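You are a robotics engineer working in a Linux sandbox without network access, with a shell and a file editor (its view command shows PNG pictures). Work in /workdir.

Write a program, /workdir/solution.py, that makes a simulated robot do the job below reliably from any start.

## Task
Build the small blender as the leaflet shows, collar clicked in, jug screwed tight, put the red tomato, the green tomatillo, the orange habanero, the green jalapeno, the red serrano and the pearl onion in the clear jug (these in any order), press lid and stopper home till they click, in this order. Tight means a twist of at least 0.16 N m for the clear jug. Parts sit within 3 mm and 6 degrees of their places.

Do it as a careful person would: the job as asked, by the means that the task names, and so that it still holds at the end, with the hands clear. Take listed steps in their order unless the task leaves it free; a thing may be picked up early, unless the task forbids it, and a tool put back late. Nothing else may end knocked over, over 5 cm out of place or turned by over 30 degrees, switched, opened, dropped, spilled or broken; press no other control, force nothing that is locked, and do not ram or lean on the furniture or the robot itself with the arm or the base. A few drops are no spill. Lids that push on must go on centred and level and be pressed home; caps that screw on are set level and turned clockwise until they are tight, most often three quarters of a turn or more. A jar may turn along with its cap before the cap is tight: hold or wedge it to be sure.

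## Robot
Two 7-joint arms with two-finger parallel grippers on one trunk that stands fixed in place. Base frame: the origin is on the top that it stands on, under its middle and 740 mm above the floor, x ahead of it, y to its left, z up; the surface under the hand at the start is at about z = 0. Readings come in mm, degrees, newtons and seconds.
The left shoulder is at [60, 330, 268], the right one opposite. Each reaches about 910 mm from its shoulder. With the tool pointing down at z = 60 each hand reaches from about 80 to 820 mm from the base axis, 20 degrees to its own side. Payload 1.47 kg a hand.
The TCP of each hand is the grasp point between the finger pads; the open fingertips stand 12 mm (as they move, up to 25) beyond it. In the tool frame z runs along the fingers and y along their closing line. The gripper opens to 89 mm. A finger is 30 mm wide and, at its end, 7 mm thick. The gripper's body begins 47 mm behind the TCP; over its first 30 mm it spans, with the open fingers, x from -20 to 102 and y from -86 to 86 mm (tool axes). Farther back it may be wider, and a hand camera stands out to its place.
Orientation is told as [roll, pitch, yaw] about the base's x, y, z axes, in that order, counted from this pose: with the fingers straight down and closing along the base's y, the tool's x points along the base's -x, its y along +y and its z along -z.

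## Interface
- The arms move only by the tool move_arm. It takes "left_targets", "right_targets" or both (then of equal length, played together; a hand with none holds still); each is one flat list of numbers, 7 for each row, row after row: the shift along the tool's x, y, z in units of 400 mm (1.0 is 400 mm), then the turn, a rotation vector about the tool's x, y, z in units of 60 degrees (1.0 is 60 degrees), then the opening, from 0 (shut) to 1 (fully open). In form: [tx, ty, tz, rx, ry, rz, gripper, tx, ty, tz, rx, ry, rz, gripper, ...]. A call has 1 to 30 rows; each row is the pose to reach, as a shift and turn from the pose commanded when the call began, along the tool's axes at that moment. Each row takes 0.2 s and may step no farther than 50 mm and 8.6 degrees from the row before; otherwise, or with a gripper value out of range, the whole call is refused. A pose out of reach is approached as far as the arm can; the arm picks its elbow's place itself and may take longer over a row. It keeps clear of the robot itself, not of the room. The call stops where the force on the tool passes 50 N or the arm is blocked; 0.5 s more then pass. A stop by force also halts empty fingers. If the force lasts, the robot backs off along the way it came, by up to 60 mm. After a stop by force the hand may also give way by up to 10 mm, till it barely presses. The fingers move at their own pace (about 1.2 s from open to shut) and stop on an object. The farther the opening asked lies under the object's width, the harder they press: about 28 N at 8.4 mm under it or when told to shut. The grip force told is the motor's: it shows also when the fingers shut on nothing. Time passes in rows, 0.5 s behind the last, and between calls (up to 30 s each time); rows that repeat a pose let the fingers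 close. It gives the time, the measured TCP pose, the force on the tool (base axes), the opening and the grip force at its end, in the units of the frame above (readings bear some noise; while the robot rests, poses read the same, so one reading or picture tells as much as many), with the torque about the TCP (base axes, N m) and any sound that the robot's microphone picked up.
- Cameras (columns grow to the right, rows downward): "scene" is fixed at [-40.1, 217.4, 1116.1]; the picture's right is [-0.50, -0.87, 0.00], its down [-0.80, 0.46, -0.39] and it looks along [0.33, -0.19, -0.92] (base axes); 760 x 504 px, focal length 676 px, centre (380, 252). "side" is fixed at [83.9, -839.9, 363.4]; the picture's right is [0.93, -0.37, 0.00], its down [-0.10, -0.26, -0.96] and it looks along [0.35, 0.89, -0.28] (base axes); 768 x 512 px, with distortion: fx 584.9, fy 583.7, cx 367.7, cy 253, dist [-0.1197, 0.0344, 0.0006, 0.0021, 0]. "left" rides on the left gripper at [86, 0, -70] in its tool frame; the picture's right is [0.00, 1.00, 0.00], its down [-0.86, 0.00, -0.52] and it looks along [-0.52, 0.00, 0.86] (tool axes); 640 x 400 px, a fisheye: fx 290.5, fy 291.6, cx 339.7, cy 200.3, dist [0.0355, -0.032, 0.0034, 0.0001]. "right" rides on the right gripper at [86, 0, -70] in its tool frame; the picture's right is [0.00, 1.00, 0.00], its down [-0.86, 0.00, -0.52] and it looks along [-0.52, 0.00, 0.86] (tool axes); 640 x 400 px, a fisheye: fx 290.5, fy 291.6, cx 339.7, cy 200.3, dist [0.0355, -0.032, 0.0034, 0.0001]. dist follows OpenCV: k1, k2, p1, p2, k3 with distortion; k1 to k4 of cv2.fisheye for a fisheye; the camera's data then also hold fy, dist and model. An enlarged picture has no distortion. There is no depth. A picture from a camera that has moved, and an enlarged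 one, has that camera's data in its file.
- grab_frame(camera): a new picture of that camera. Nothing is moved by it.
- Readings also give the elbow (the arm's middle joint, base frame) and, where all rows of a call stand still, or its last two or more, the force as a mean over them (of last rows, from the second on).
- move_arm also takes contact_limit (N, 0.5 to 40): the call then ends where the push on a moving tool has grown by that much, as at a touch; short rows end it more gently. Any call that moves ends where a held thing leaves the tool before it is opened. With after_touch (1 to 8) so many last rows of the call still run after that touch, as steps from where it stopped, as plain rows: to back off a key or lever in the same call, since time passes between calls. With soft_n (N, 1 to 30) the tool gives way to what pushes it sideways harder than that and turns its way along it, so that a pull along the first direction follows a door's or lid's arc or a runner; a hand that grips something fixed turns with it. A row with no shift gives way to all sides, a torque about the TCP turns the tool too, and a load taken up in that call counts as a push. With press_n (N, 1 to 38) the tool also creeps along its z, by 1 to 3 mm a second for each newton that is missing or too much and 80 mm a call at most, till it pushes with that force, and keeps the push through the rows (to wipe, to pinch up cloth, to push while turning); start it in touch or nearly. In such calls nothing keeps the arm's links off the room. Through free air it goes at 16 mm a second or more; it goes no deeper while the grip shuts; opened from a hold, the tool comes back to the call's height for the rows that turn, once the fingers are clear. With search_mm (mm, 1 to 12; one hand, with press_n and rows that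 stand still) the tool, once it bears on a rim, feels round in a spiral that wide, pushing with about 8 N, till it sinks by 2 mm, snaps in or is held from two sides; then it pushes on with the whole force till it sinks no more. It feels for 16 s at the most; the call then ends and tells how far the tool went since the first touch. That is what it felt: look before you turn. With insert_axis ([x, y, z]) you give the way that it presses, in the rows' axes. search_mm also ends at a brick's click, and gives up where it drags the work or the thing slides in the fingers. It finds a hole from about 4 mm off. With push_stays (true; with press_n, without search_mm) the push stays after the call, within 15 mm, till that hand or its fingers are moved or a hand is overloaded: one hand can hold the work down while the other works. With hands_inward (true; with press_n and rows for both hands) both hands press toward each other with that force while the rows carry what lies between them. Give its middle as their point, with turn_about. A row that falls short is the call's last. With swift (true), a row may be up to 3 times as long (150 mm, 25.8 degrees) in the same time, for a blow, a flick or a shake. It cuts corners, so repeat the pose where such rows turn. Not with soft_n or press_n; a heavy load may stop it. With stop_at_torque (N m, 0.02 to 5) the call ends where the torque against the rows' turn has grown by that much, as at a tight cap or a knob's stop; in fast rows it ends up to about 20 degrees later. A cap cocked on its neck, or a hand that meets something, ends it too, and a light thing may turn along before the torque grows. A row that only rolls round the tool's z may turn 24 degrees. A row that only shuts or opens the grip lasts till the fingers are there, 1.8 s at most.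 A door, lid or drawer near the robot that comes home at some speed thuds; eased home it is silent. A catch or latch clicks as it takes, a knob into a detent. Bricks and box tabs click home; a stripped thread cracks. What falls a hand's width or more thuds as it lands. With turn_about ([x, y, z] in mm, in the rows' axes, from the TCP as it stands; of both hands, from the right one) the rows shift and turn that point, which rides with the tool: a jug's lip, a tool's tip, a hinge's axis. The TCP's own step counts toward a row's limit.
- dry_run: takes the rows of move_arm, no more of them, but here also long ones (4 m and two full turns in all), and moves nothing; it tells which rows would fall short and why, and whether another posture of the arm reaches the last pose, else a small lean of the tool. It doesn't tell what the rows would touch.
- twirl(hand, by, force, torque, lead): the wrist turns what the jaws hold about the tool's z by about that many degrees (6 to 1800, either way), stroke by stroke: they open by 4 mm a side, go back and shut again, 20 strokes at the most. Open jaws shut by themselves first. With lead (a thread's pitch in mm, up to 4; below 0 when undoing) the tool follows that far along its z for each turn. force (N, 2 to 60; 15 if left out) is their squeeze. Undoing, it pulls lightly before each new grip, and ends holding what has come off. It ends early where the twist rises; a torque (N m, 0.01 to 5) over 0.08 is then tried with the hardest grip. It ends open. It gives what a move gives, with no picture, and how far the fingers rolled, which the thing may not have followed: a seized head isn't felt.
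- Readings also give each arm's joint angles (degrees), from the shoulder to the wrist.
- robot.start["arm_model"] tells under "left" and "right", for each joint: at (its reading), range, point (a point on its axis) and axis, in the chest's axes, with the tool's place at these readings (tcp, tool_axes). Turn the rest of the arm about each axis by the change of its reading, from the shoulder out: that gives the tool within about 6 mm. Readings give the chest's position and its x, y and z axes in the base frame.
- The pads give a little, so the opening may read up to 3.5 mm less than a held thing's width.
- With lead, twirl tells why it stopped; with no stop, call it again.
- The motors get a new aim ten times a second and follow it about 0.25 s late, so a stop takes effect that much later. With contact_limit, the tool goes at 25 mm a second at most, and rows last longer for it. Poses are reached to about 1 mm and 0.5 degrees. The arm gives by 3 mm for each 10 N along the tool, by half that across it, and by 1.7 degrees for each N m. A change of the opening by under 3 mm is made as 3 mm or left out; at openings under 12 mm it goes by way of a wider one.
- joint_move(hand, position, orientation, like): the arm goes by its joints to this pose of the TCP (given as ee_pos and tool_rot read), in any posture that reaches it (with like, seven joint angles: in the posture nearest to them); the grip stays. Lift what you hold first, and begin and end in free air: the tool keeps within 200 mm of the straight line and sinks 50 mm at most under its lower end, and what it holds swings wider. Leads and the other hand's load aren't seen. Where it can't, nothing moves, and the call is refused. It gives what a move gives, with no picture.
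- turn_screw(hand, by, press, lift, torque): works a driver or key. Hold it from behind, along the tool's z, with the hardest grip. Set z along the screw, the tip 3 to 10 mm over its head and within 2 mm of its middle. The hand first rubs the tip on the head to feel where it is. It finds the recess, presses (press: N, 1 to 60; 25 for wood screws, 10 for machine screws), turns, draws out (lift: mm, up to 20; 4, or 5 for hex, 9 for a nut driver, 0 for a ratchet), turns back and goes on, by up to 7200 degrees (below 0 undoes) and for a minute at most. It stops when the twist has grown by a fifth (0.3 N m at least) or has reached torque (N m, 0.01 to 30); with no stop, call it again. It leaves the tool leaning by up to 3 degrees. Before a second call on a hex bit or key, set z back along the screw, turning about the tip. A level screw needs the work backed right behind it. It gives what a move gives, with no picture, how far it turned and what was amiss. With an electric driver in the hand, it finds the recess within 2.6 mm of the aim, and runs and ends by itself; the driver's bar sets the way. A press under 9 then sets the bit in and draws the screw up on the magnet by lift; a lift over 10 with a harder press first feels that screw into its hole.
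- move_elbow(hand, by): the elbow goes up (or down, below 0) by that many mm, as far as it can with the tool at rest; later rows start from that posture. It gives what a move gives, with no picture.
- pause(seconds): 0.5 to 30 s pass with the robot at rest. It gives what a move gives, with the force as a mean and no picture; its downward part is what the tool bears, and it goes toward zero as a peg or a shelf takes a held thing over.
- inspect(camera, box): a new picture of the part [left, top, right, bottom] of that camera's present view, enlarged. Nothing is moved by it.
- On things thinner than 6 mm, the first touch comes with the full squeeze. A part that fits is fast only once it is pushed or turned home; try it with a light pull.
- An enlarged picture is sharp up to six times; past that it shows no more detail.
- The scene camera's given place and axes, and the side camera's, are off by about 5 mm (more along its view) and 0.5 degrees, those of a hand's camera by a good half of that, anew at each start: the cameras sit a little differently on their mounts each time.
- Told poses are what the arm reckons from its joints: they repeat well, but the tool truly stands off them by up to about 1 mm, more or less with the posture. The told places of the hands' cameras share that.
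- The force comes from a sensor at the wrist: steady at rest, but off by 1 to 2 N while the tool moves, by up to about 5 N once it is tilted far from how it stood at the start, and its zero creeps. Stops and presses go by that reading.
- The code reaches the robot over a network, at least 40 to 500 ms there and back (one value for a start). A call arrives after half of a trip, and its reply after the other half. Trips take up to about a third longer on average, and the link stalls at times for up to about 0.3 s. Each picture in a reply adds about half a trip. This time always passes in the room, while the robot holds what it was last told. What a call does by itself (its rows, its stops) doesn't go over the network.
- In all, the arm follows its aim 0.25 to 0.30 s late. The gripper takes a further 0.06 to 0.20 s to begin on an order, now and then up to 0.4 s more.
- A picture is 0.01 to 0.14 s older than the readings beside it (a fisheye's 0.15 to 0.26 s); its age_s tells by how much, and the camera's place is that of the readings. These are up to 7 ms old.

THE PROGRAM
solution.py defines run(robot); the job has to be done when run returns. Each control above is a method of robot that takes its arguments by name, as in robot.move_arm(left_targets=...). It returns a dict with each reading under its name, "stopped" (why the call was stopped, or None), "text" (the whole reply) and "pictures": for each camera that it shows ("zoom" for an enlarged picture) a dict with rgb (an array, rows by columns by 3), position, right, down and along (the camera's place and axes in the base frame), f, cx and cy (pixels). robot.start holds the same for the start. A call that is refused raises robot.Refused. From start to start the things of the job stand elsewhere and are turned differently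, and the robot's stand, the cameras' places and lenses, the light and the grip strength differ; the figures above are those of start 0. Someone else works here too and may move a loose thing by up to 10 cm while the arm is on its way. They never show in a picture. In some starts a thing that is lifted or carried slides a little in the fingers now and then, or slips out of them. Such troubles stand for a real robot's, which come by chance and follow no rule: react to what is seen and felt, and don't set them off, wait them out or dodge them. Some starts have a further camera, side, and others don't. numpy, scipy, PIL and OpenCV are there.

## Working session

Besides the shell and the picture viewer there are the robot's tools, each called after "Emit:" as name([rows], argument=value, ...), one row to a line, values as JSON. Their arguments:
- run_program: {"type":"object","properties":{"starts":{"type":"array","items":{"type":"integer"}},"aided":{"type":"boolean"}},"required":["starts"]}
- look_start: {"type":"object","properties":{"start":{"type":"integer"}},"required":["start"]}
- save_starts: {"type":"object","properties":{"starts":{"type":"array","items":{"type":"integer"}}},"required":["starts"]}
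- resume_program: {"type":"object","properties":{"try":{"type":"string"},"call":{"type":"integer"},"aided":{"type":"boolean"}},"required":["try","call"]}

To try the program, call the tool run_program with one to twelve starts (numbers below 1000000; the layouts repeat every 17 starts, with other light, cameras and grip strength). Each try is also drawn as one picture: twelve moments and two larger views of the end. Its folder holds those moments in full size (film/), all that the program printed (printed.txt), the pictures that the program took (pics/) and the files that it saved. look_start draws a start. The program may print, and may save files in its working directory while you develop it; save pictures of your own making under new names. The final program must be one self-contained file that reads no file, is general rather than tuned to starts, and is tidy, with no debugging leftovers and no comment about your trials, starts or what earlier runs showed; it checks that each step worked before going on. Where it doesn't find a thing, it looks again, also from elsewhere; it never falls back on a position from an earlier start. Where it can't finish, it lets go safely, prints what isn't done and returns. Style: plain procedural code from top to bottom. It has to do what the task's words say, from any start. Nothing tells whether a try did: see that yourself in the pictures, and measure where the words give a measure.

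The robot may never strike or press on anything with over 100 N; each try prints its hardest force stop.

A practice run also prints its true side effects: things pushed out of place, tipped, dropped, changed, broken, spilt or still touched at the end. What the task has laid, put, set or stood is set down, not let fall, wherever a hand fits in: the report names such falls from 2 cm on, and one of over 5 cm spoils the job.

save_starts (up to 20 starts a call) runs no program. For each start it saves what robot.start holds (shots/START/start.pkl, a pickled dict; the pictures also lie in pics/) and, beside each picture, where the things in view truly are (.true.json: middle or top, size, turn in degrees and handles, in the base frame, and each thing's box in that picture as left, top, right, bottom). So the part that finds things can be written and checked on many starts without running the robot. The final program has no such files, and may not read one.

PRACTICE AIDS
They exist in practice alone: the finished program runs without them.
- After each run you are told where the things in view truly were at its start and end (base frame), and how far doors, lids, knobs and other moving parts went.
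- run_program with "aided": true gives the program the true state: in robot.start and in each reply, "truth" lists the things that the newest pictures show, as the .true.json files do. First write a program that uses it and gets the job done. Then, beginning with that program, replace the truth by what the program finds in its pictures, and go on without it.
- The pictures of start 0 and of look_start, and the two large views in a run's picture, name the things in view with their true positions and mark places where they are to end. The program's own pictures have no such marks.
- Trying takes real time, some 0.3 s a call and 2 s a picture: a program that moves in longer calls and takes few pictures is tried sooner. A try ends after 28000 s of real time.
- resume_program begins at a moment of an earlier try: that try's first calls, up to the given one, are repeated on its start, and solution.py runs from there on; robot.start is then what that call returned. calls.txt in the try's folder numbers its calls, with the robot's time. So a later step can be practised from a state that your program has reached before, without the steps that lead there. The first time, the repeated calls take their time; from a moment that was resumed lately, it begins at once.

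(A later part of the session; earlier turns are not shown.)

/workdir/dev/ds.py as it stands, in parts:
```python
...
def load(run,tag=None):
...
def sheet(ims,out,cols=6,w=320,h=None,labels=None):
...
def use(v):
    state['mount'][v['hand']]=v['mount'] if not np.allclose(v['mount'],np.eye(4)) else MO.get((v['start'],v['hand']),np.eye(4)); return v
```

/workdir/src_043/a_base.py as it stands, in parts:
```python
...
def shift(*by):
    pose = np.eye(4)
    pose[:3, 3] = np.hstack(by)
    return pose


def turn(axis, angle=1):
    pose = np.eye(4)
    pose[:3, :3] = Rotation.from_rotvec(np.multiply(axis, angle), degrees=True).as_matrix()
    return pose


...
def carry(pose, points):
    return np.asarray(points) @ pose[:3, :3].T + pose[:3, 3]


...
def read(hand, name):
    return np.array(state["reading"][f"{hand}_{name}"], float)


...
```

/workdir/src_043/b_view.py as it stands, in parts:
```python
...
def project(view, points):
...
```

```bash
cd /workdir; cat > dev/t30.py <<'E'
exec(open('/workdir/dev/ds.py').read())
ims=[];lab=[]
for r in ('044_start27','044_start35','043_start0','044_start23','044_start5','044_start43'):
    v=load('/workdir/runs/'+r,'sight_closely gasket')[0]; use(v)
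    im=np.ascontiguousarray((255*(v['rgb']/255.)**0.8).astype(np.uint8))
    c=np.array(v['raw']['gasket']['centre'],float); c[2]=16
    P=shift(c)@turn(Z,v['raw']['gasket']['yaw'])
    for x in range(-30,31,5):
        for y in range(-20,21,5):
            p=project(v,carry(P,[x,y,0])); cv2.circle(im,(int(p[0]),int(p[1])),3 if (x,y)==(30,0) else 1,(255,0,255) if x%10 or y%10 else (0,0,255),-1)
    ims.append(im); lab.append(r)
sheet(ims,'m1.png',3,500,500,lab)
E
python3 dev/t30.py
```

```text
(no output)
```

View /workdir/my/m1.png

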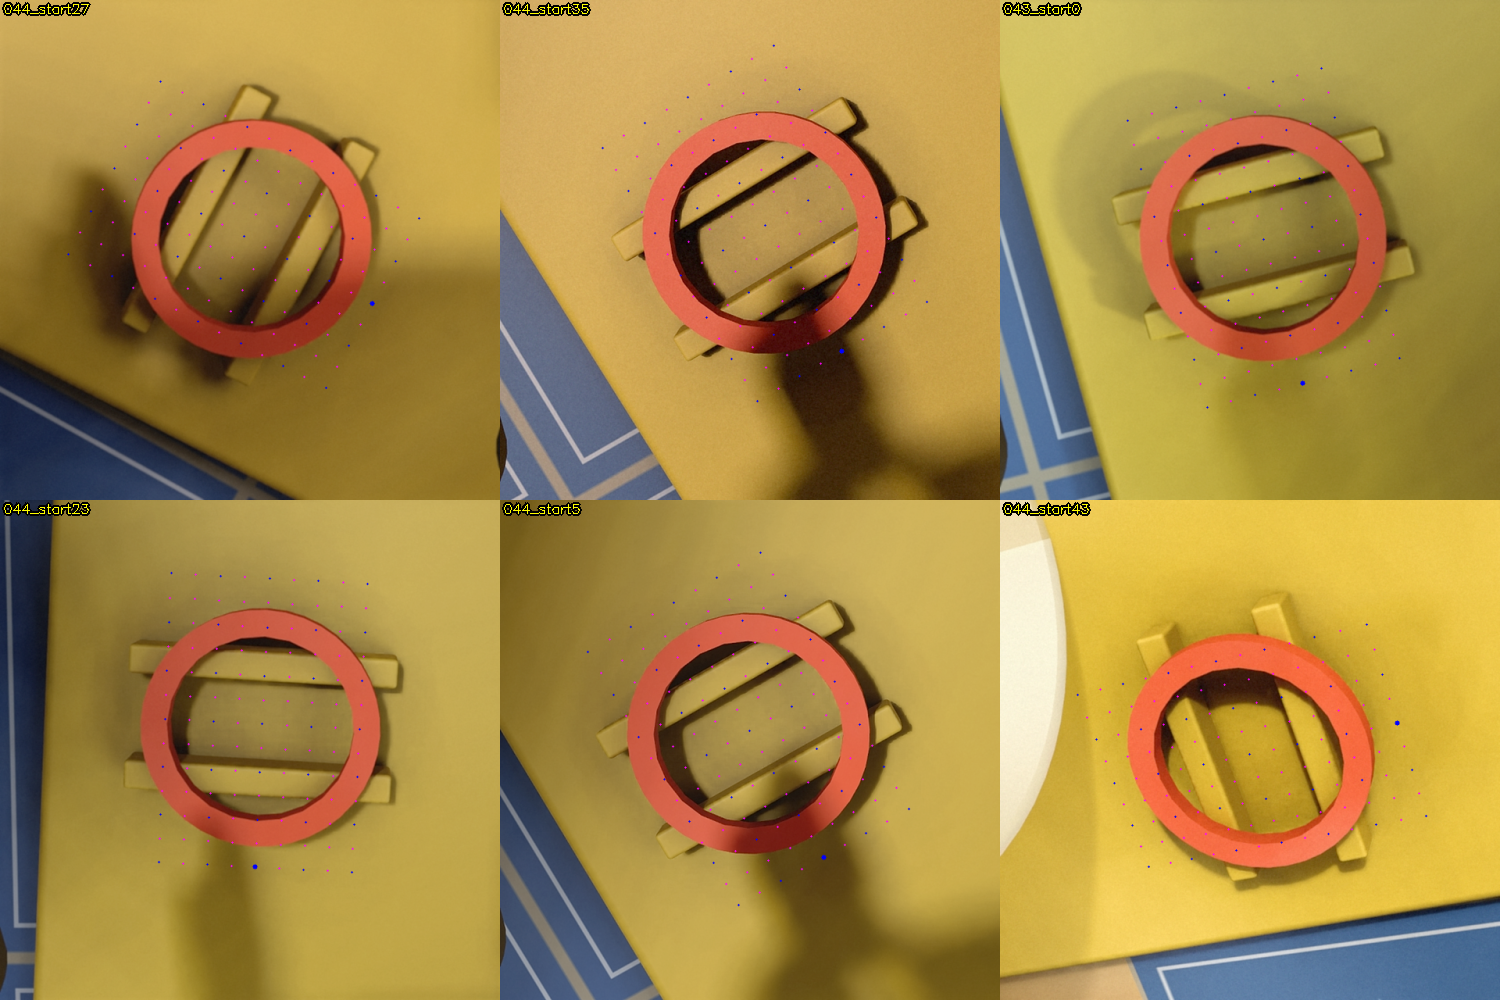

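```bash
cd /workdir && ls && wc -l src/*.py && cat dev/x1.py && cat mk.sh
```

```text
__pycache__
dev
mk.sh
my
pics
runs
shots
solution.py
src
src_039
src_043
start0
tools_list.py
  440 src/a_base.py
   47 src/b_view.py
  219 src/c_edges.py
  118 src/d_spot.py
  270 src/e_sight.py
  192 src/f_pick.py
  262 src/g_place.py
   83 src/h_run.py
 1631 total
# grip bench: vegetables and gasket by truth
_grips=grips; GP=[28,12,3,2.3,-3]
def grips(name):
    if name!='gasket': return _grips(name)
    p,dx,dz,z,tx=GP
    return [(turn(Z,h)@shift(tx,s*21.3,z)@downward(0,p)@shift(dx,0,dz-tip_reach(5.7)),0) for h in range(0,360,15) for s in(1,-1) if abs(wrap(bearing(things['gasket'][:3,0])+h+90*s-RIB[0],180))<16]
RIB=[90]
def true_now(n):
    r=RAW[n]; P=shift(*r['centre'][:2],{'gasket':r['centre'][2]-2}.get(n,8))@turn(Z,r['yaw']); return P
def trial(n):
    things[n]=true_now(n); state['tried'].clear()
    way=start_on(ways_to_grip(n),[n])
    if not way: return
    h=way['hand']; move(h,way['path'][1])
    try:
        if take(n,h,way['grip']):
            w=start_on(ways_to_seat(n,h,state['held'][h][1]),['motor']); wait(h,10)
            if n=='gasket': park(h)
            log(f"       carried {n} w={read(h,'grip_width')} f={read(h,'grasp_force')}")
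            put_back(h); return
    except Slipped: log('SLIPPED',n)
    back_off(n,h)
def run(robot):
    begin(robot); wait('left',1)
    for h in HANDS: state['handicap'][h]=0; rise(h)
    for h in HANDS: park(h)
    call('grab_frame',camera='scene'); wait('left',1)
    for n in TRUE:
        if n in BULK or n=='leaflet': things[n]=TRUE[n]
    things.pop('leaflet',None)
    RIB[0]=RAW['gasket']['yaw']
    for g in ([28,12,3,3,-3],[28,12,3,1,-3],[45,15,0,-1.5,0],[45,15,0,-3,0]):
        GP[:]=g; log('==== gasket',g)
        if RAW['gasket']['tilt']<4 and RAW['gasket']['centre'][2]>16: trial('gasket')
    for deep in 0,1:
        if deep:
            for n,z in dict(tomato=3,tomatillo=3,onion=3,habanero=2).items(): GRIPS[n]=(z,*GRIPS[n][1:])
        log('==== deep',deep)
        for n in VEGETABLES[:4]: trial(n)
#!/bin/bash
# mk.sh [dev script]: builds solution.py from src/, with the dev helpers if a script is named
cd /workdir
if [ -z "$1" ]; then cat src/*.py > solution.py; else cat src/*.py dev/dbg.py $(for f in "$@"; do echo dev/$f.py; done) > solution.py; fi
python3 -m py_compile solution.py
```

```bash
cd /workdir && cat src/a_base.py
```

```text
"""Builds the small blender, fills it with the vegetables and closes it.

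Lengths are in mm, angles in degrees and forces in N. A pose is a 4 x 4 matrix.
A part's own frame has its origin in the middle of its foot and z along its axis.
"""
import cv2
import numpy as np
from scipy import ndimage, optimize
from scipy.spatial.transform import Rotation

HANDS = ("left", "right")
X, Y, Z = np.eye(3)
FULL_OPENING = 88.8
TRAVEL_HEIGHT = 400
TABLE_DEPTH = 715
VEGETABLES = ("tomato", "tomatillo", "onion", "habanero", "jalapeno", "serrano")

# Cylinders round each thing, for keeping clear of it: x of the axis, radius, foot, top.
BULK = {
    "motor": [(0, 80, 0, 50), (0, 62, 0, 92), (0, 38, 0, 104)],
    "collar": [(0, 38, 0, 8), (0, 29, 0, 20)],
    "rotor": [(0, 24, 0, 20), (0, 7, 0, 37)],
    "gasket": [(0, 24, 0, 4)],
    "jug": [(0, 25, 0, 20), (0, 46, 25, 80), (0, 52, 80, 149), (70, 12, 50, 141), (88, 9, 50, 141)],
    "lid": [(0, 57, 0, 13), (0, 23, 0, 28)],
    "stopper": [(0, 19, 0, 24)],
    "tomato": [(0, 21, 0, 36)],
    "tomatillo": [(0, 19, 0, 31)],
    "onion": [(0, 17, 0, 31)],
    "habanero": [(0, 15, 0, 30)],
    "jalapeno": [(-15, 11, 0, 20), (0, 11, 0, 20), (15, 11, 0, 20)],
    "serrano": [(-17, 9, 0, 16), (0, 9, 0, 16), (17, 9, 0, 16)],
}

state = {}
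things = {}


class Trouble(Exception):
    """The job can't be carried on."""


class Slipped(Exception):
    """A hand has lost what it held."""


# ---------------------------------------------------------------- geometry

def unit(vector):
    return vector / np.linalg.norm(vector, axis=-1, keepdims=True)


def wrap(angle, period=360):
    return (angle + period / 2) % period - period / 2


def bearing(vector):
    return np.degrees(np.arctan2(vector[..., 1], vector[..., 0]))


def slant(pose):
    """The angle between a pose's z and the vertical."""
    return np.degrees(np.arccos(np.clip(pose[2, 2], -1, 1)))


def shift(*by):
    pose = np.eye(4)
    pose[:3, 3] = np.hstack(by)
    return pose


def turn(axis, angle=1):
    pose = np.eye(4)
    pose[:3, :3] = Rotation.from_rotvec(np.multiply(axis, angle), degrees=True).as_matrix()
    return pose


def placed(pose, position):
    return shift(position - pose[:3, 3]) @ pose


def carry(pose, points):
    return np.asarray(points) @ pose[:3, :3].T + pose[:3, 3]


def relative(origin, pose):
    return np.linalg.inv(origin) @ pose


def rotation_of(pose):
    return Rotation.from_matrix(pose[..., :3, :3]).as_rotvec(degrees=True)


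def between(start, end, share):
    step = relative(start, end)
    return start @ shift(share * step[:3, 3]) @ turn(rotation_of(step), share)


def downward(heading, pitch=0):
    """Fingers down, the camera's side toward heading; pitch swings the tips to that side."""
    return turn(Z, heading) @ turn(Y, -pitch) @ turn(X, 180)


def tip_reach(opening):
    """How far the fingertips stand beyond the TCP."""
    return np.sqrt(55 ** 2 - (opening / 2 - 8.9) ** 2) - 30


# ---------------------------------------------------------------- robot calls

def call(name, **arguments):
    reply = getattr(state["robot"], name)(**arguments)
    if "left_ee_pos" in reply:
        state["reading"] = reply
        state["heard"] += str(reply.get("heard") or "")
        for hand in HANDS:
            if state["held"][hand]:
                keep_hold(hand)
    return reply


def other(hand):
    return HANDS[hand == "left"]


def read(hand, name):
    return np.array(state["reading"][f"{hand}_{name}"], float)


def tool(hand):
    pose = shift(read(hand, "ee_pos"))
    angles = Rotation.from_euler("xyz", read(hand, "tool_rot"), degrees=True)
    pose[:3, :3] = angles.as_matrix() @ np.diag([-1.0, 1, -1])
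    return pose


def force(hand):
    return read(hand, "mean force" if f"{hand}_mean force" in state["reading"] else "contact_force")


def row(hand, step, opening=None):
    opening = state["opening"][hand] if opening is None else opening
    return [*step[:3, 3] / 400, *rotation_of(step) / 60, np.clip(opening / FULL_OPENING, 0, 1)]


def play(hand, rows, **options):
    """Runs the rows; true if they ran to their end."""
    reply = call("move_arm", **{f"{hand}_targets": np.ravel(rows).tolist()}, **options)
    return not reply["stopped"] and "out of reach" not in reply["text"]


def move(hand, goal, pace=40, hold=0, **options):
    """Moves the tool straight to a pose, at most pace mm a row."""
    step = relative(tool(hand), goal)
    count = int(max(np.linalg.norm(step[:3, 3]) / pace, np.linalg.norm(rotation_of(step)) / 7)) + 1
    if count + hold > 30:
        halfway = between(tool(hand), goal, 0.5)
        return move(hand, halfway, pace, **options) and move(hand, goal, pace, hold, **options)
    shares = np.minimum(np.arange(1, count + hold + 1) / count, 1)
    return play(hand, [row(hand, between(np.eye(4), step, share)) for share in shares], **options)


def nudge(hand, by, **options):
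    return move(hand, shift(by) @ tool(hand), **options)


def settle(hand, goal, within=0.3, pace=15):
    """Moves to a pose and works off what friction in the joints leaves, at the foot of a held thing or at the TCP."""
    point = state["held"][hand][1][:3, 3] if state["held"][hand] else np.zeros(3)
    for count in range(6):
        miss = carry(goal, point) - carry(tool(hand), point)
        if count and np.linalg.norm(miss) < within:
            break
        if not move(hand, goal if count < 2 else shift(miss) @ tool(hand), pace, hold=1):
            return False
    return True


def touch(hand, goal, limit=3):
    """Creeps to a pose until the tool meets something; true if it did."""
    for _ in range(8):
        before = tool(hand)[:3, 3]
        if move(hand, goal, 4, contact_limit=limit):
            return False
        if np.linalg.norm(goal[:3, 3] - before) - np.linalg.norm(goal[:3, 3] - tool(hand)[:3, 3]) < 1:
            break
    return True


def wait(hand, rows=3, **options):
    return play(hand, [row(hand, np.eye(4))] * rows, **options)


def set_opening(hand, opening):
    state["opening"][hand] = opening
    wait(hand, 1)
    return float(read(hand, "grip_width"))


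# ---------------------------------------------------------------- planning

def shoulder(hand):
    return np.add(state["arms"][hand]["point"][0], read_chest())


def read_chest():
    return np.array(state["reading"]["chest position"])


def arm_frames(hand, joints):
    """Tool poses, and the joints' places and axes, for an array of postures."""
    arm = state["arms"][hand]
    pose = np.tile(shift(read_chest()), (len(joints), 1, 1))
    points, axes = np.zeros((2, len(joints), 7, 3))
    for i, (point, axis) in enumerate(zip(np.array(arm["point"]), unit(np.array(arm["axis"])))):
        points[:, i] = pose[:, :3, :3] @ point + pose[:, :3, 3]
        axes[:, i] = pose[:, :3, :3] @ axis
        swing = Rotation.from_rotvec(np.outer(joints[:, i] - arm["at"][i], axis), degrees=True)
        pose[:, :3, :3] = pose[:, :3, :3] @ swing.as_matrix()
        pose[:, :3, 3] = points[:, i] - pose[:, :3, :3] @ point
    end = shift(arm["tcp"])
    end[:3, :3] = np.transpose(arm["tool_axes"])
    return pose @ end, points, axes


def plain_postures(hand, poses):
    """Elbow-up postures from which to start the search for the poses."""
    side = 1 if hand == "right" else -1
    azimuth = bearing(poses[:, :3, 3] - 200 * poses[:, :3, 2] - shoulder(hand))
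    heading = np.degrees(np.arctan2(poses[:, 1, 0] + poses[:, 0, 1], poses[:, 0, 0] - poses[:, 1, 1]))
    joints = np.tile([0.0, 0, 0, 110, 0, 70, 0], (len(poses), 1))
    joints[:, 0] = side * azimuth
    joints[:, 6] = np.clip(side * wrap(azimuth - heading), -160, 160)
    return joints


def solve_postures(hand, poses, joints):
    """Damped inverse kinematics; gives the postures and how far each misses its pose."""
    low, high = np.transpose(state["arms"][hand]["range"])
    for count in range(24):
        now, points, axes = arm_frames(hand, joints)
        miss = np.hstack([poses[:, :3, 3] - now[:, :3, 3], 3.5 * rotation_of(poses @ np.linalg.inv(now))])
        size = np.linalg.norm(miss, axis=1)
        effect = np.dstack([np.cross(axes, now[:, None, :3, 3] - points), 200 * axes])
        inverse = effect @ np.linalg.inv(effect.transpose(0, 2, 1) @ effect + 100 * np.eye(6))
        relax = np.radians(joints) * [0, 0, -0.3, 0, -0.1, 0, 0] * (count < 16)
        wanted = miss * np.minimum(1, 150 / (size + 1e-6))[:, None] - np.einsum("nj,njk->nk", relax, effect)
        joints = np.clip(joints + np.degrees(relax + np.einsum("njk,nk->nj", inverse, wanted)), low + 3, high - 3)
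    return joints, size


def load_balls(hand):
    """Balls round what a hand holds, in its tool's frame."""
    if not state["held"][hand]:
        return np.zeros((0, 4))
    name, held = state["held"][hand]
    return np.array([(*carry(held, (x, 0, (foot + top) / 2)), max(radius, (top - foot) / 2))
                     for x, radius, foot, top in BULK[name]])


def hand_balls(opening):
    """Balls round the fingers, the gripper, its camera and the wrist: x, y, z, radius."""
    tip, half = tip_reach(opening), opening / 2
    balls = [(x, half + 3.5, tip - 4, 4) for x in (-11, 0, 11)]
    balls += [(x, half + 7, tip - z, 8) for x in (-7, 7) for z in (20, 36)]
    balls += [(0, 41 + 0.31 * opening, z, 17) for z in (-42, -68)] + [(0, 18, -92, 38)]
    balls += [(x, -y, z, radius) for x, y, z, radius in balls]
    return np.array(balls + [(85, 0, -78, 27), (50, 0, -110, 22), (0, 0, -150, 46), (0, 0, -205, 50)])


def clearance(balls, ignore=()):
    """The least gap between each set of balls and the table or the things on it."""
    centres, radii = balls[..., :3], balls[..., 3]
    gaps = np.where(radii > 5, np.minimum(centres[..., 2], TABLE_DEPTH - centres[..., 0]), np.inf)
    for name in things.keys() - set(ignore):
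        x, y, z = np.moveaxis(carry(np.linalg.inv(things[name]), centres), -1, 0)
        if name == "leaflet":
            gaps = np.minimum(gaps, np.max([0.58 * z - 0.81 * x, abs(y) - 220, z - 265], axis=0) - 10)
        for middle, radius, foot, top in BULK.get(name, []):
            out, over = np.hypot(x - middle, y) - radius, np.maximum(z - top, foot - z)
            gap = np.hypot(np.maximum(out, 0), np.maximum(over, 0)) + np.minimum(np.maximum(out, over), 0)
            gaps = np.minimum(gaps, gap)
    return (gaps - radii).min(-1)


def above(hand, pose, height=TRAVEL_HEIGHT, farthest=560):
    """The pose raised to travelling height, at a distance from the shoulder that suits the arm."""
    outward = (pose[:3, 3] - 200 * pose[:3, 2] - shoulder(hand)) * [1, 1, 0]
    distance = np.linalg.norm(outward)
    inward = outward * (np.clip(distance, 260, farthest) / distance - 1)
    return shift(inward + Z * max(0, height - pose[2, 3])) @ pose


def option(hand, path, opening, cost=0, **notes):
    return dict(hand=hand, path=path, opening=opening, cost=cost + state["handicap"][hand], **notes)


def dearness(way):
    """A ranked way's cost, raised where the hand has tried before, most of all if turned alike."""
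    steps = [relative(way["path"][-1], tried["path"][-1]) for tried in state["tried"] if tried["hand"] == way["hand"]]
    return way["total"] + sum(2 + 10 * np.exp(-np.sum(rotation_of(step) ** 2) / 35 ** 2)
                              for step in steps if np.linalg.norm(step[:3, 3]) < 110)


def arm_balls(hand, joints, balls):
    """Balls round the hand and then the forearm, for an array of postures with the hand's balls for each."""
    poses, points, _ = arm_frames(hand, joints)
    centres = np.einsum("nij,nbj->nbi", poses[:, :3, :3], balls[..., :3]) + poses[:, None, :3, 3]
    forearm = np.linspace(points[:, 3], points[:, 4], 4, axis=1)
    return np.hstack([np.dstack([centres, balls[..., 3]]), np.insert(forearm, 3, 58, axis=2)])


def gap_between(balls, others):
    """The least gap between each set of balls and the others."""
    distances = np.linalg.norm(balls[..., None, :3] - others[:, :3], axis=-1)
    return (distances - balls[..., 3:] - others[:, 3]).min((-1, -2))


def column(hand, radius, top):
    return np.array([(*shoulder(hand)[:2], height, radius) for height in range(top, 0, -40)])


def room_taken(hand):
    """Balls round an arm that the other must keep out of; an arm that isn't at work will be parked."""
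    balls = column(hand, 125, 450)
    if state["busy"] == hand:
        arm = arm_balls(hand, read(hand, "joint angles")[None], hand_balls(state["opening"][hand])[None])[0]
        balls = np.vstack([balls, arm + [0, 0, 0, 50]])
    return balls


def rank(options, ignore=()):
    """Sorts ways through a path of poses by posture and clearance, and drops those that won't do."""
    for hand in HANDS:
        own = [way for way in options if way["hand"] == hand]
        if not own:
            continue
        paths = np.array([way["path"] for way in own])
        balls = np.array([hand_balls(way["opening"]) for way in own])
        low, high = np.transpose(state["arms"][hand]["range"])
        joints = plain_postures(hand, paths[:, 0])
        worst, tightest = np.zeros(len(own)), np.full(len(own), np.inf)
        for i, poses in enumerate(paths.transpose(1, 0, 2, 3)):
            joints, miss = solve_postures(hand, poses, joints)
            if i == 0:
                first = joints
            arm = arm_balls(hand, joints, balls)
            tightest = np.min([tightest, clearance(arm, ignore), gap_between(arm, room_taken(other(hand))),
                               gap_between(arm[:, :-4], column(hand, 70, 330))], axis=0)
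            margin = np.minimum(joints - low, high - joints)
            stretch = np.linalg.norm(arm[:, -1, :3] - shoulder(hand), axis=1)
            strain = ((np.maximum(14 - margin, 0) / 6) ** 2).sum(1) + (np.maximum(stretch - 520, 0) / 70) ** 2
            strain += (joints[:, 2] / 35) ** 2 + (joints[:, 4] / 100) ** 2 + (joints[:, 6] / 85) ** 4
            strain += (np.maximum(20 - joints[:, 5], 0) / 20) ** 2
            worst = np.maximum(worst, np.where(miss < 1.5, strain, np.inf))
        for way, strain, gap, joints in zip(own, worst, tightest, first):
            way["joints"] = joints
            way["total"] = way["cost"] + strain + (max(18 - gap, 0) / 6) ** 2 if gap > 0 else np.inf
    return sorted((way for way in options if way["total"] < np.inf), key=dearness)


def rise(hand, height=TRAVEL_HEIGHT):
    """Goes up to travelling height, the first stretch straight."""
    if tool(hand)[2, 3] < height - 60:
        nudge(hand, Z * min(110, height - 60 - tool(hand)[2, 3]))
    if tool(hand)[2, 3] < height - 25:
        move(hand, above(hand, tool(hand), height))


def is_clear(hand, start, end):
    """Whether the hand and its load keep clear of the room between two postures."""
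    balls = np.vstack([hand_balls(state["opening"][hand]), load_balls(hand)])
    gaps = [clearance(np.hstack([carry(pose, balls[:, :3]), balls[:, 3:]]))
            for pose in arm_frames(hand, np.linspace(start, end, 16))[0]]
    return min(gaps) >= min(15, gaps[0], gaps[-1])


def swing(hand, pose, joints):
    """Goes by the joints to a pose in free air; false if the way isn't clear or the robot can't."""
    if not is_clear(hand, read(hand, "joint angles"), joints):
        return False
    angles = Rotation.from_matrix(pose[:3, :3] @ np.diag([-1.0, 1, -1])).as_euler("xyz", degrees=True)
    try:
        call("joint_move", hand=hand, position=pose[:3, 3].tolist(), orientation=angles.tolist(), like=joints.tolist())
    except state["robot"].Refused:
        return False
    return np.linalg.norm(tool(hand)[:3, 3] - pose[:3, 3]) < 10


def travel(hand, pose, joints):
    """Swings to a pose, if need be by way of one that is higher and nearer to the shoulder."""
    if swing(hand, pose, joints):
        return True
    for share in 0.5, 0.2, 0.8:
        posture = ((1 - share) * read(hand, "joint angles") + share * joints)[None]
        via = above(hand, arm_frames(hand, posture)[0][0], TRAVEL_HEIGHT + 50, 330)
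        posture, miss = solve_postures(hand, via[None], posture)
        if miss[0] < 1.5 and is_clear(hand, posture[0], joints) and swing(hand, via, posture[0]):
            return swing(hand, pose, joints)
    return False


def park(hand):
    """Takes a hand out to its own side, clear of the work."""
    heading = 40 if hand == "left" else -40
    pose = placed(downward(heading), shoulder(hand) + carry(turn(Z, heading), [310, 0, 130]))
    if np.linalg.norm(tool(hand)[:3, 3] - pose[:3, 3]) > 30:
        rise(hand)
        travel(hand, pose, solve_postures(hand, pose[None], plain_postures(hand, pose[None]))[0][0])


def reaches(hand, path):
    """Asks the robot whether the hand gets through the path from where it is."""
    rows = [row(hand, relative(tool(hand), pose)) for pose in path]
    reply = call("dry_run", **{f"{hand}_targets": np.ravel(rows).tolist()})
    return not reply.get(f"{hand} hand would fall short")


def start_on(options, ignore=()):
    """Brings a hand to the start of the best way that the robot can follow, and gives that way."""
    ways = rank(options, ignore)
    for _ in range(min(8, len(ways))):
        way = ways.pop(0)
        hand, path = way["hand"], way["path"]
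        if state["busy"] != other(hand):
            park(other(hand))
        rise(hand, min(TRAVEL_HEIGHT, path[0][2, 3]))
        if travel(hand, path[0], way["joints"]) and (len(path) == 1 or reaches(hand, path[1:])):
            return way
        state["tried"].append(way)
        ways.sort(key=dearness)
    return None


def begin(robot):
    things.clear()
    state.update(robot=robot, reading=robot.start, arms=robot.start["arm_model"], heard="", built=["motor"],
                 leads={}, missed=[], tried=[], busy=None, held=dict.fromkeys(HANDS), handicap=dict.fromkeys(HANDS, 50),
                 opening=dict.fromkeys(HANDS, FULL_OPENING), mount=dict.fromkeys(HANDS, np.eye(4)))
    state["lens"] = {hand: as_view(robot.start["pictures"][hand], hand) for hand in HANDS}
```

```bash
cd /workdir && cat src/f_pick.py
```

```text
# ---------------------------------------------------------------- picking up

# How high on a thing the fingertips go, its width there, and the opening to come with.
GRIPS = {
    "motor": (94.5, 76, FULL_OPENING),
    "collar": (13, 58, 72), "rotor": (26, 13, 30), "gasket": (0, 5.7, 14), "jug": (0, 9.3, 36),
    "lid": (14, 45.3, 62), "stopper": (13, 37, 54), "tomato": (9, 42, 60), "tomatillo": (7, 37, 56),
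    "onion": (7, 34, 54), "habanero": (5, 29, 50), "jalapeno": (1, 22, 44), "serrano": (1, 18, 40),
}


def grips(name):
    """The tool poses, in a thing's frame, by which it can be held, each with a cost."""
    height, width, _ = GRIPS[name]
    if name == "jug":
        return [(turn(Z, around) @ shift(48, 0, 149) @ turn(Y, 6.5) @ shift(0, 0, -4) @ turn(X, lean) @ downward(heading),
                 ((abs(lean) - 45) / 10) ** 2 + 3 * (lean * heading > 0))
                for around in range(40, 321, 10) for lean in (-55, -45, -35, 35, 45, 55) for heading in (90, -90)]
    if name == "gasket":
        return [(turn(Z, heading) @ shift(-3, side * 21.3, 2.3) @ downward(0, 28) @ shift(12, 0, 3 - tip_reach(width)), 0)
                for heading in range(0, 360, 15) for side in (1, -1)]
    headings = (0, 180) if name in ("jalapeno", "serrano") else range(0, 360, 15)
    lift, corner = (0.22, 0) if name in VEGETABLES else (0.07, 10)
    return [(shift(0, 0, height + lift * abs(pitch)) @ downward(heading, pitch)
             @ shift(np.clip(pitch / 2, -corner, corner), 0, -tip_reach(width)), abs(pitch) / 2.5)
            for heading in headings for pitch in (0, -10, 10, -20, 20, -30, 30)]


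def way_in(name, grip):
    """The poses through which the tool comes to a grip: to look from, just short of it, and the grip."""
    pose = things[name] @ grip
    near = pose @ shift(0, 0, -45) if name == "jug" else shift(22 * things[name][:3, 2]) @ pose
    return [shift(0, 0, 80 if name == "jug" else 48) @ near, near, pose]


def ways_to_grip(name):
    """The ways to a thing, dearer where the hand would then have a hard time at the blender."""
    choices = [(grip, cost) for grip, cost in grips(name) if (things[name] @ grip)[2, 2] < -0.35]
    options = []
    for hand in HANDS:
        for grip, cost in choices:
            path = way_in(name, grip)
            askew = 0 if name == "jug" else 60 * path[-1][2, 1] ** 2
            options.append(option(hand, [above(hand, path[0]), *path], GRIPS[name][2], cost + askew, grip=grip))
    options = rank(options, [name])
    options = [way for hand in HANDS for way in [way for way in options if way["hand"] == hand][:6]]
    for way in options:
        onward = rank(ways_to_seat(name, way["hand"], np.linalg.inv(way["grip"])), [name, *state["built"]])
        way["cost"] += onward[0]["total"] if onward else np.inf
    return options


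def squeeze_gently(hand, width, steps):
    """Closes on soft food by small steps, from that width on, until it is just held."""
    for _ in range(steps):
        state["opening"][hand] = width
        play(hand, [row(hand, np.eye(4), width + 5), row(hand, np.eye(4))])
        pressure = read(hand, "grasp_force")
        if pressure > 3.5:
            break
        width -= 1.3 if pressure < 0.7 else max(0.4, (4.5 - pressure) / 2.8)


def has_hold(hand, name):
    if name in VEGETABLES:
        return read(hand, "grasp_force") > 2.5
    return abs(read(hand, "grip_width") - GRIPS[name][1]) < (4.5 if name == "jug" else 3)


def keep_hold(hand):
    """Closes further on food that has settled in the fingers, and raises Slipped if the hand is empty."""
    load = state["held"][hand]
    if load[0] in VEGETABLES and not has_hold(hand, load[0]):
        state["held"][hand] = None
        squeeze_gently(hand, state["opening"][hand] - 0.5, 8)
        state["held"][hand] = load
    if read(hand, "grasp_force") < 1.5 or read(hand, "grip_width") < 2:
        raise Slipped


def take(name, hand, grip):
    """From above a thing, goes down, grips it and lifts it; true if the hand then has it."""
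    height, width, opening = GRIPS[name]
    set_opening(hand, opening)
    _, near, pose = way_in(name, grip)
    if not settle(hand, near, 0.5):
        return False
    if name in VEGETABLES:
        touch(hand, shift(0, 0, -height - 16) @ pose)
        ground = tool(hand)[2, 3] - pose[2, 3] + 8 + height + tip_reach(width) - tip_reach(opening)
        if ground > 13:
            return False
        move(hand, shift(0, 0, ground - 8) @ pose, hold=1)
        squeeze_gently(hand, width + 2.5, 14)
    else:
        if touch(hand, pose) and np.linalg.norm(tool(hand)[:3, 3] - pose[:3, 3]) > (8 if name == "jug" else 3):
            return False
        set_opening(hand, 0)
    if not has_hold(hand, name):
        return False
    state["origin"] = tool(hand)
    state["held"][hand] = name, relative(tool(hand), things.pop(name))
    nudge(hand, 25 * Z, pace=8)
    nudge(hand, 100 * Z, pace=25)
    return True


def let_go(hand, opening):
    state["held"][hand] = None
    set_opening(hand, opening)


def back_off(name, hand):
    """Lets go of a thing, or of nothing after a miss, and takes the hand up."""
    let_go(hand, GRIPS[name][2])
    withdraw(hand)


def withdraw(hand):
    """Backs the empty hand out along its fingers and opens it in free air."""
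    move(hand, tool(hand) @ shift(0, 0, -60), 15)
    rise(hand)
    set_opening(hand, FULL_OPENING)


def pick_up(name):
    """Finds a thing and lifts it; gives the hand that holds it."""
    for _ in range(6):
        locate(name)
        way = start_on(ways_to_grip(name), [name])
        if not way:
            continue
        hand = way["hand"]
        state["tried"].append(way)
        if move(hand, way["path"][1]) and sight_closely(name, hand):
            grip = min((grip for grip, _ in grips(name)),
                       key=lambda grip: np.linalg.norm((things[name] @ grip - way["path"][-1]) * [50, 50, 50, 1]))
            if take(name, hand, grip):
                return hand
        state["missed"].append((name, middle_of(name)))
        back_off(name, hand)
    raise Trouble(f"the {name} couldn't be picked up")


def put_back(hand):
    """Sets what a hand still holds down where it came from."""
    name, held = state["held"][hand]
    hover = shift(0, 0, 40) @ state["origin"]
    try:
        if start_on([option(hand, [above(hand, hover), hover], GRIPS[name][1])]):
            move(hand, hover)
        touch(hand, placed(tool(hand), [*tool(hand)[:2, 3], state["origin"][2, 3] - 5]))
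    except Slipped:
        print(f"The {name} slipped out of the hand.")
    things[name] = state["origin"] @ held
    back_off(name, hand)


def distance_out(hand, pose):
    return np.linalg.norm((pose[:3, 3] - shoulder(hand))[:2])


def awkwardness(pose):
    """By how much a place is too near to one of the shoulders or too far from it."""
    return max(max(250 - distance_out(hand, pose), distance_out(hand, pose) - 650, 0) for hand in HANDS)


def slide_back(hands):
    """If the motor unit has been put where the arms can't work on it, slides it by its socket to where it stood."""
    if state["stand"] is None or awkwardness(things["motor"]) < awkwardness(state["stand"]) + 15:
        return
    by = shift((state["stand"] - things["motor"])[:2, 3], 0)
    if np.linalg.norm(by[:3, 3]) > 150 or "jug" in state["built"]:
        return
    options = []
    for grip, cost in grips("motor"):
        _, near, pose = way_in("motor", grip)
        options += [option(hand, [above(hand, near), near, pose, by @ pose], FULL_OPENING, cost) for hand in hands]
    way = start_on(options, state["built"])
    if not way:
        return
    hand, (_, near, pose, _) = way["hand"], way["path"]
    if settle(hand, near, 0.5) and not touch(hand, pose):
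        if abs(set_opening(hand, 0) - GRIPS["motor"][1]) < 5:
            move(hand, by @ shift(0, 0, 2) @ tool(hand), 5)
            nudge(hand, -2 * Z)
            move_blender(tool(hand)[:3, 3] - pose[:3, 3])
        set_opening(hand, FULL_OPENING)
    withdraw(hand)
    find_blender([hand])
```

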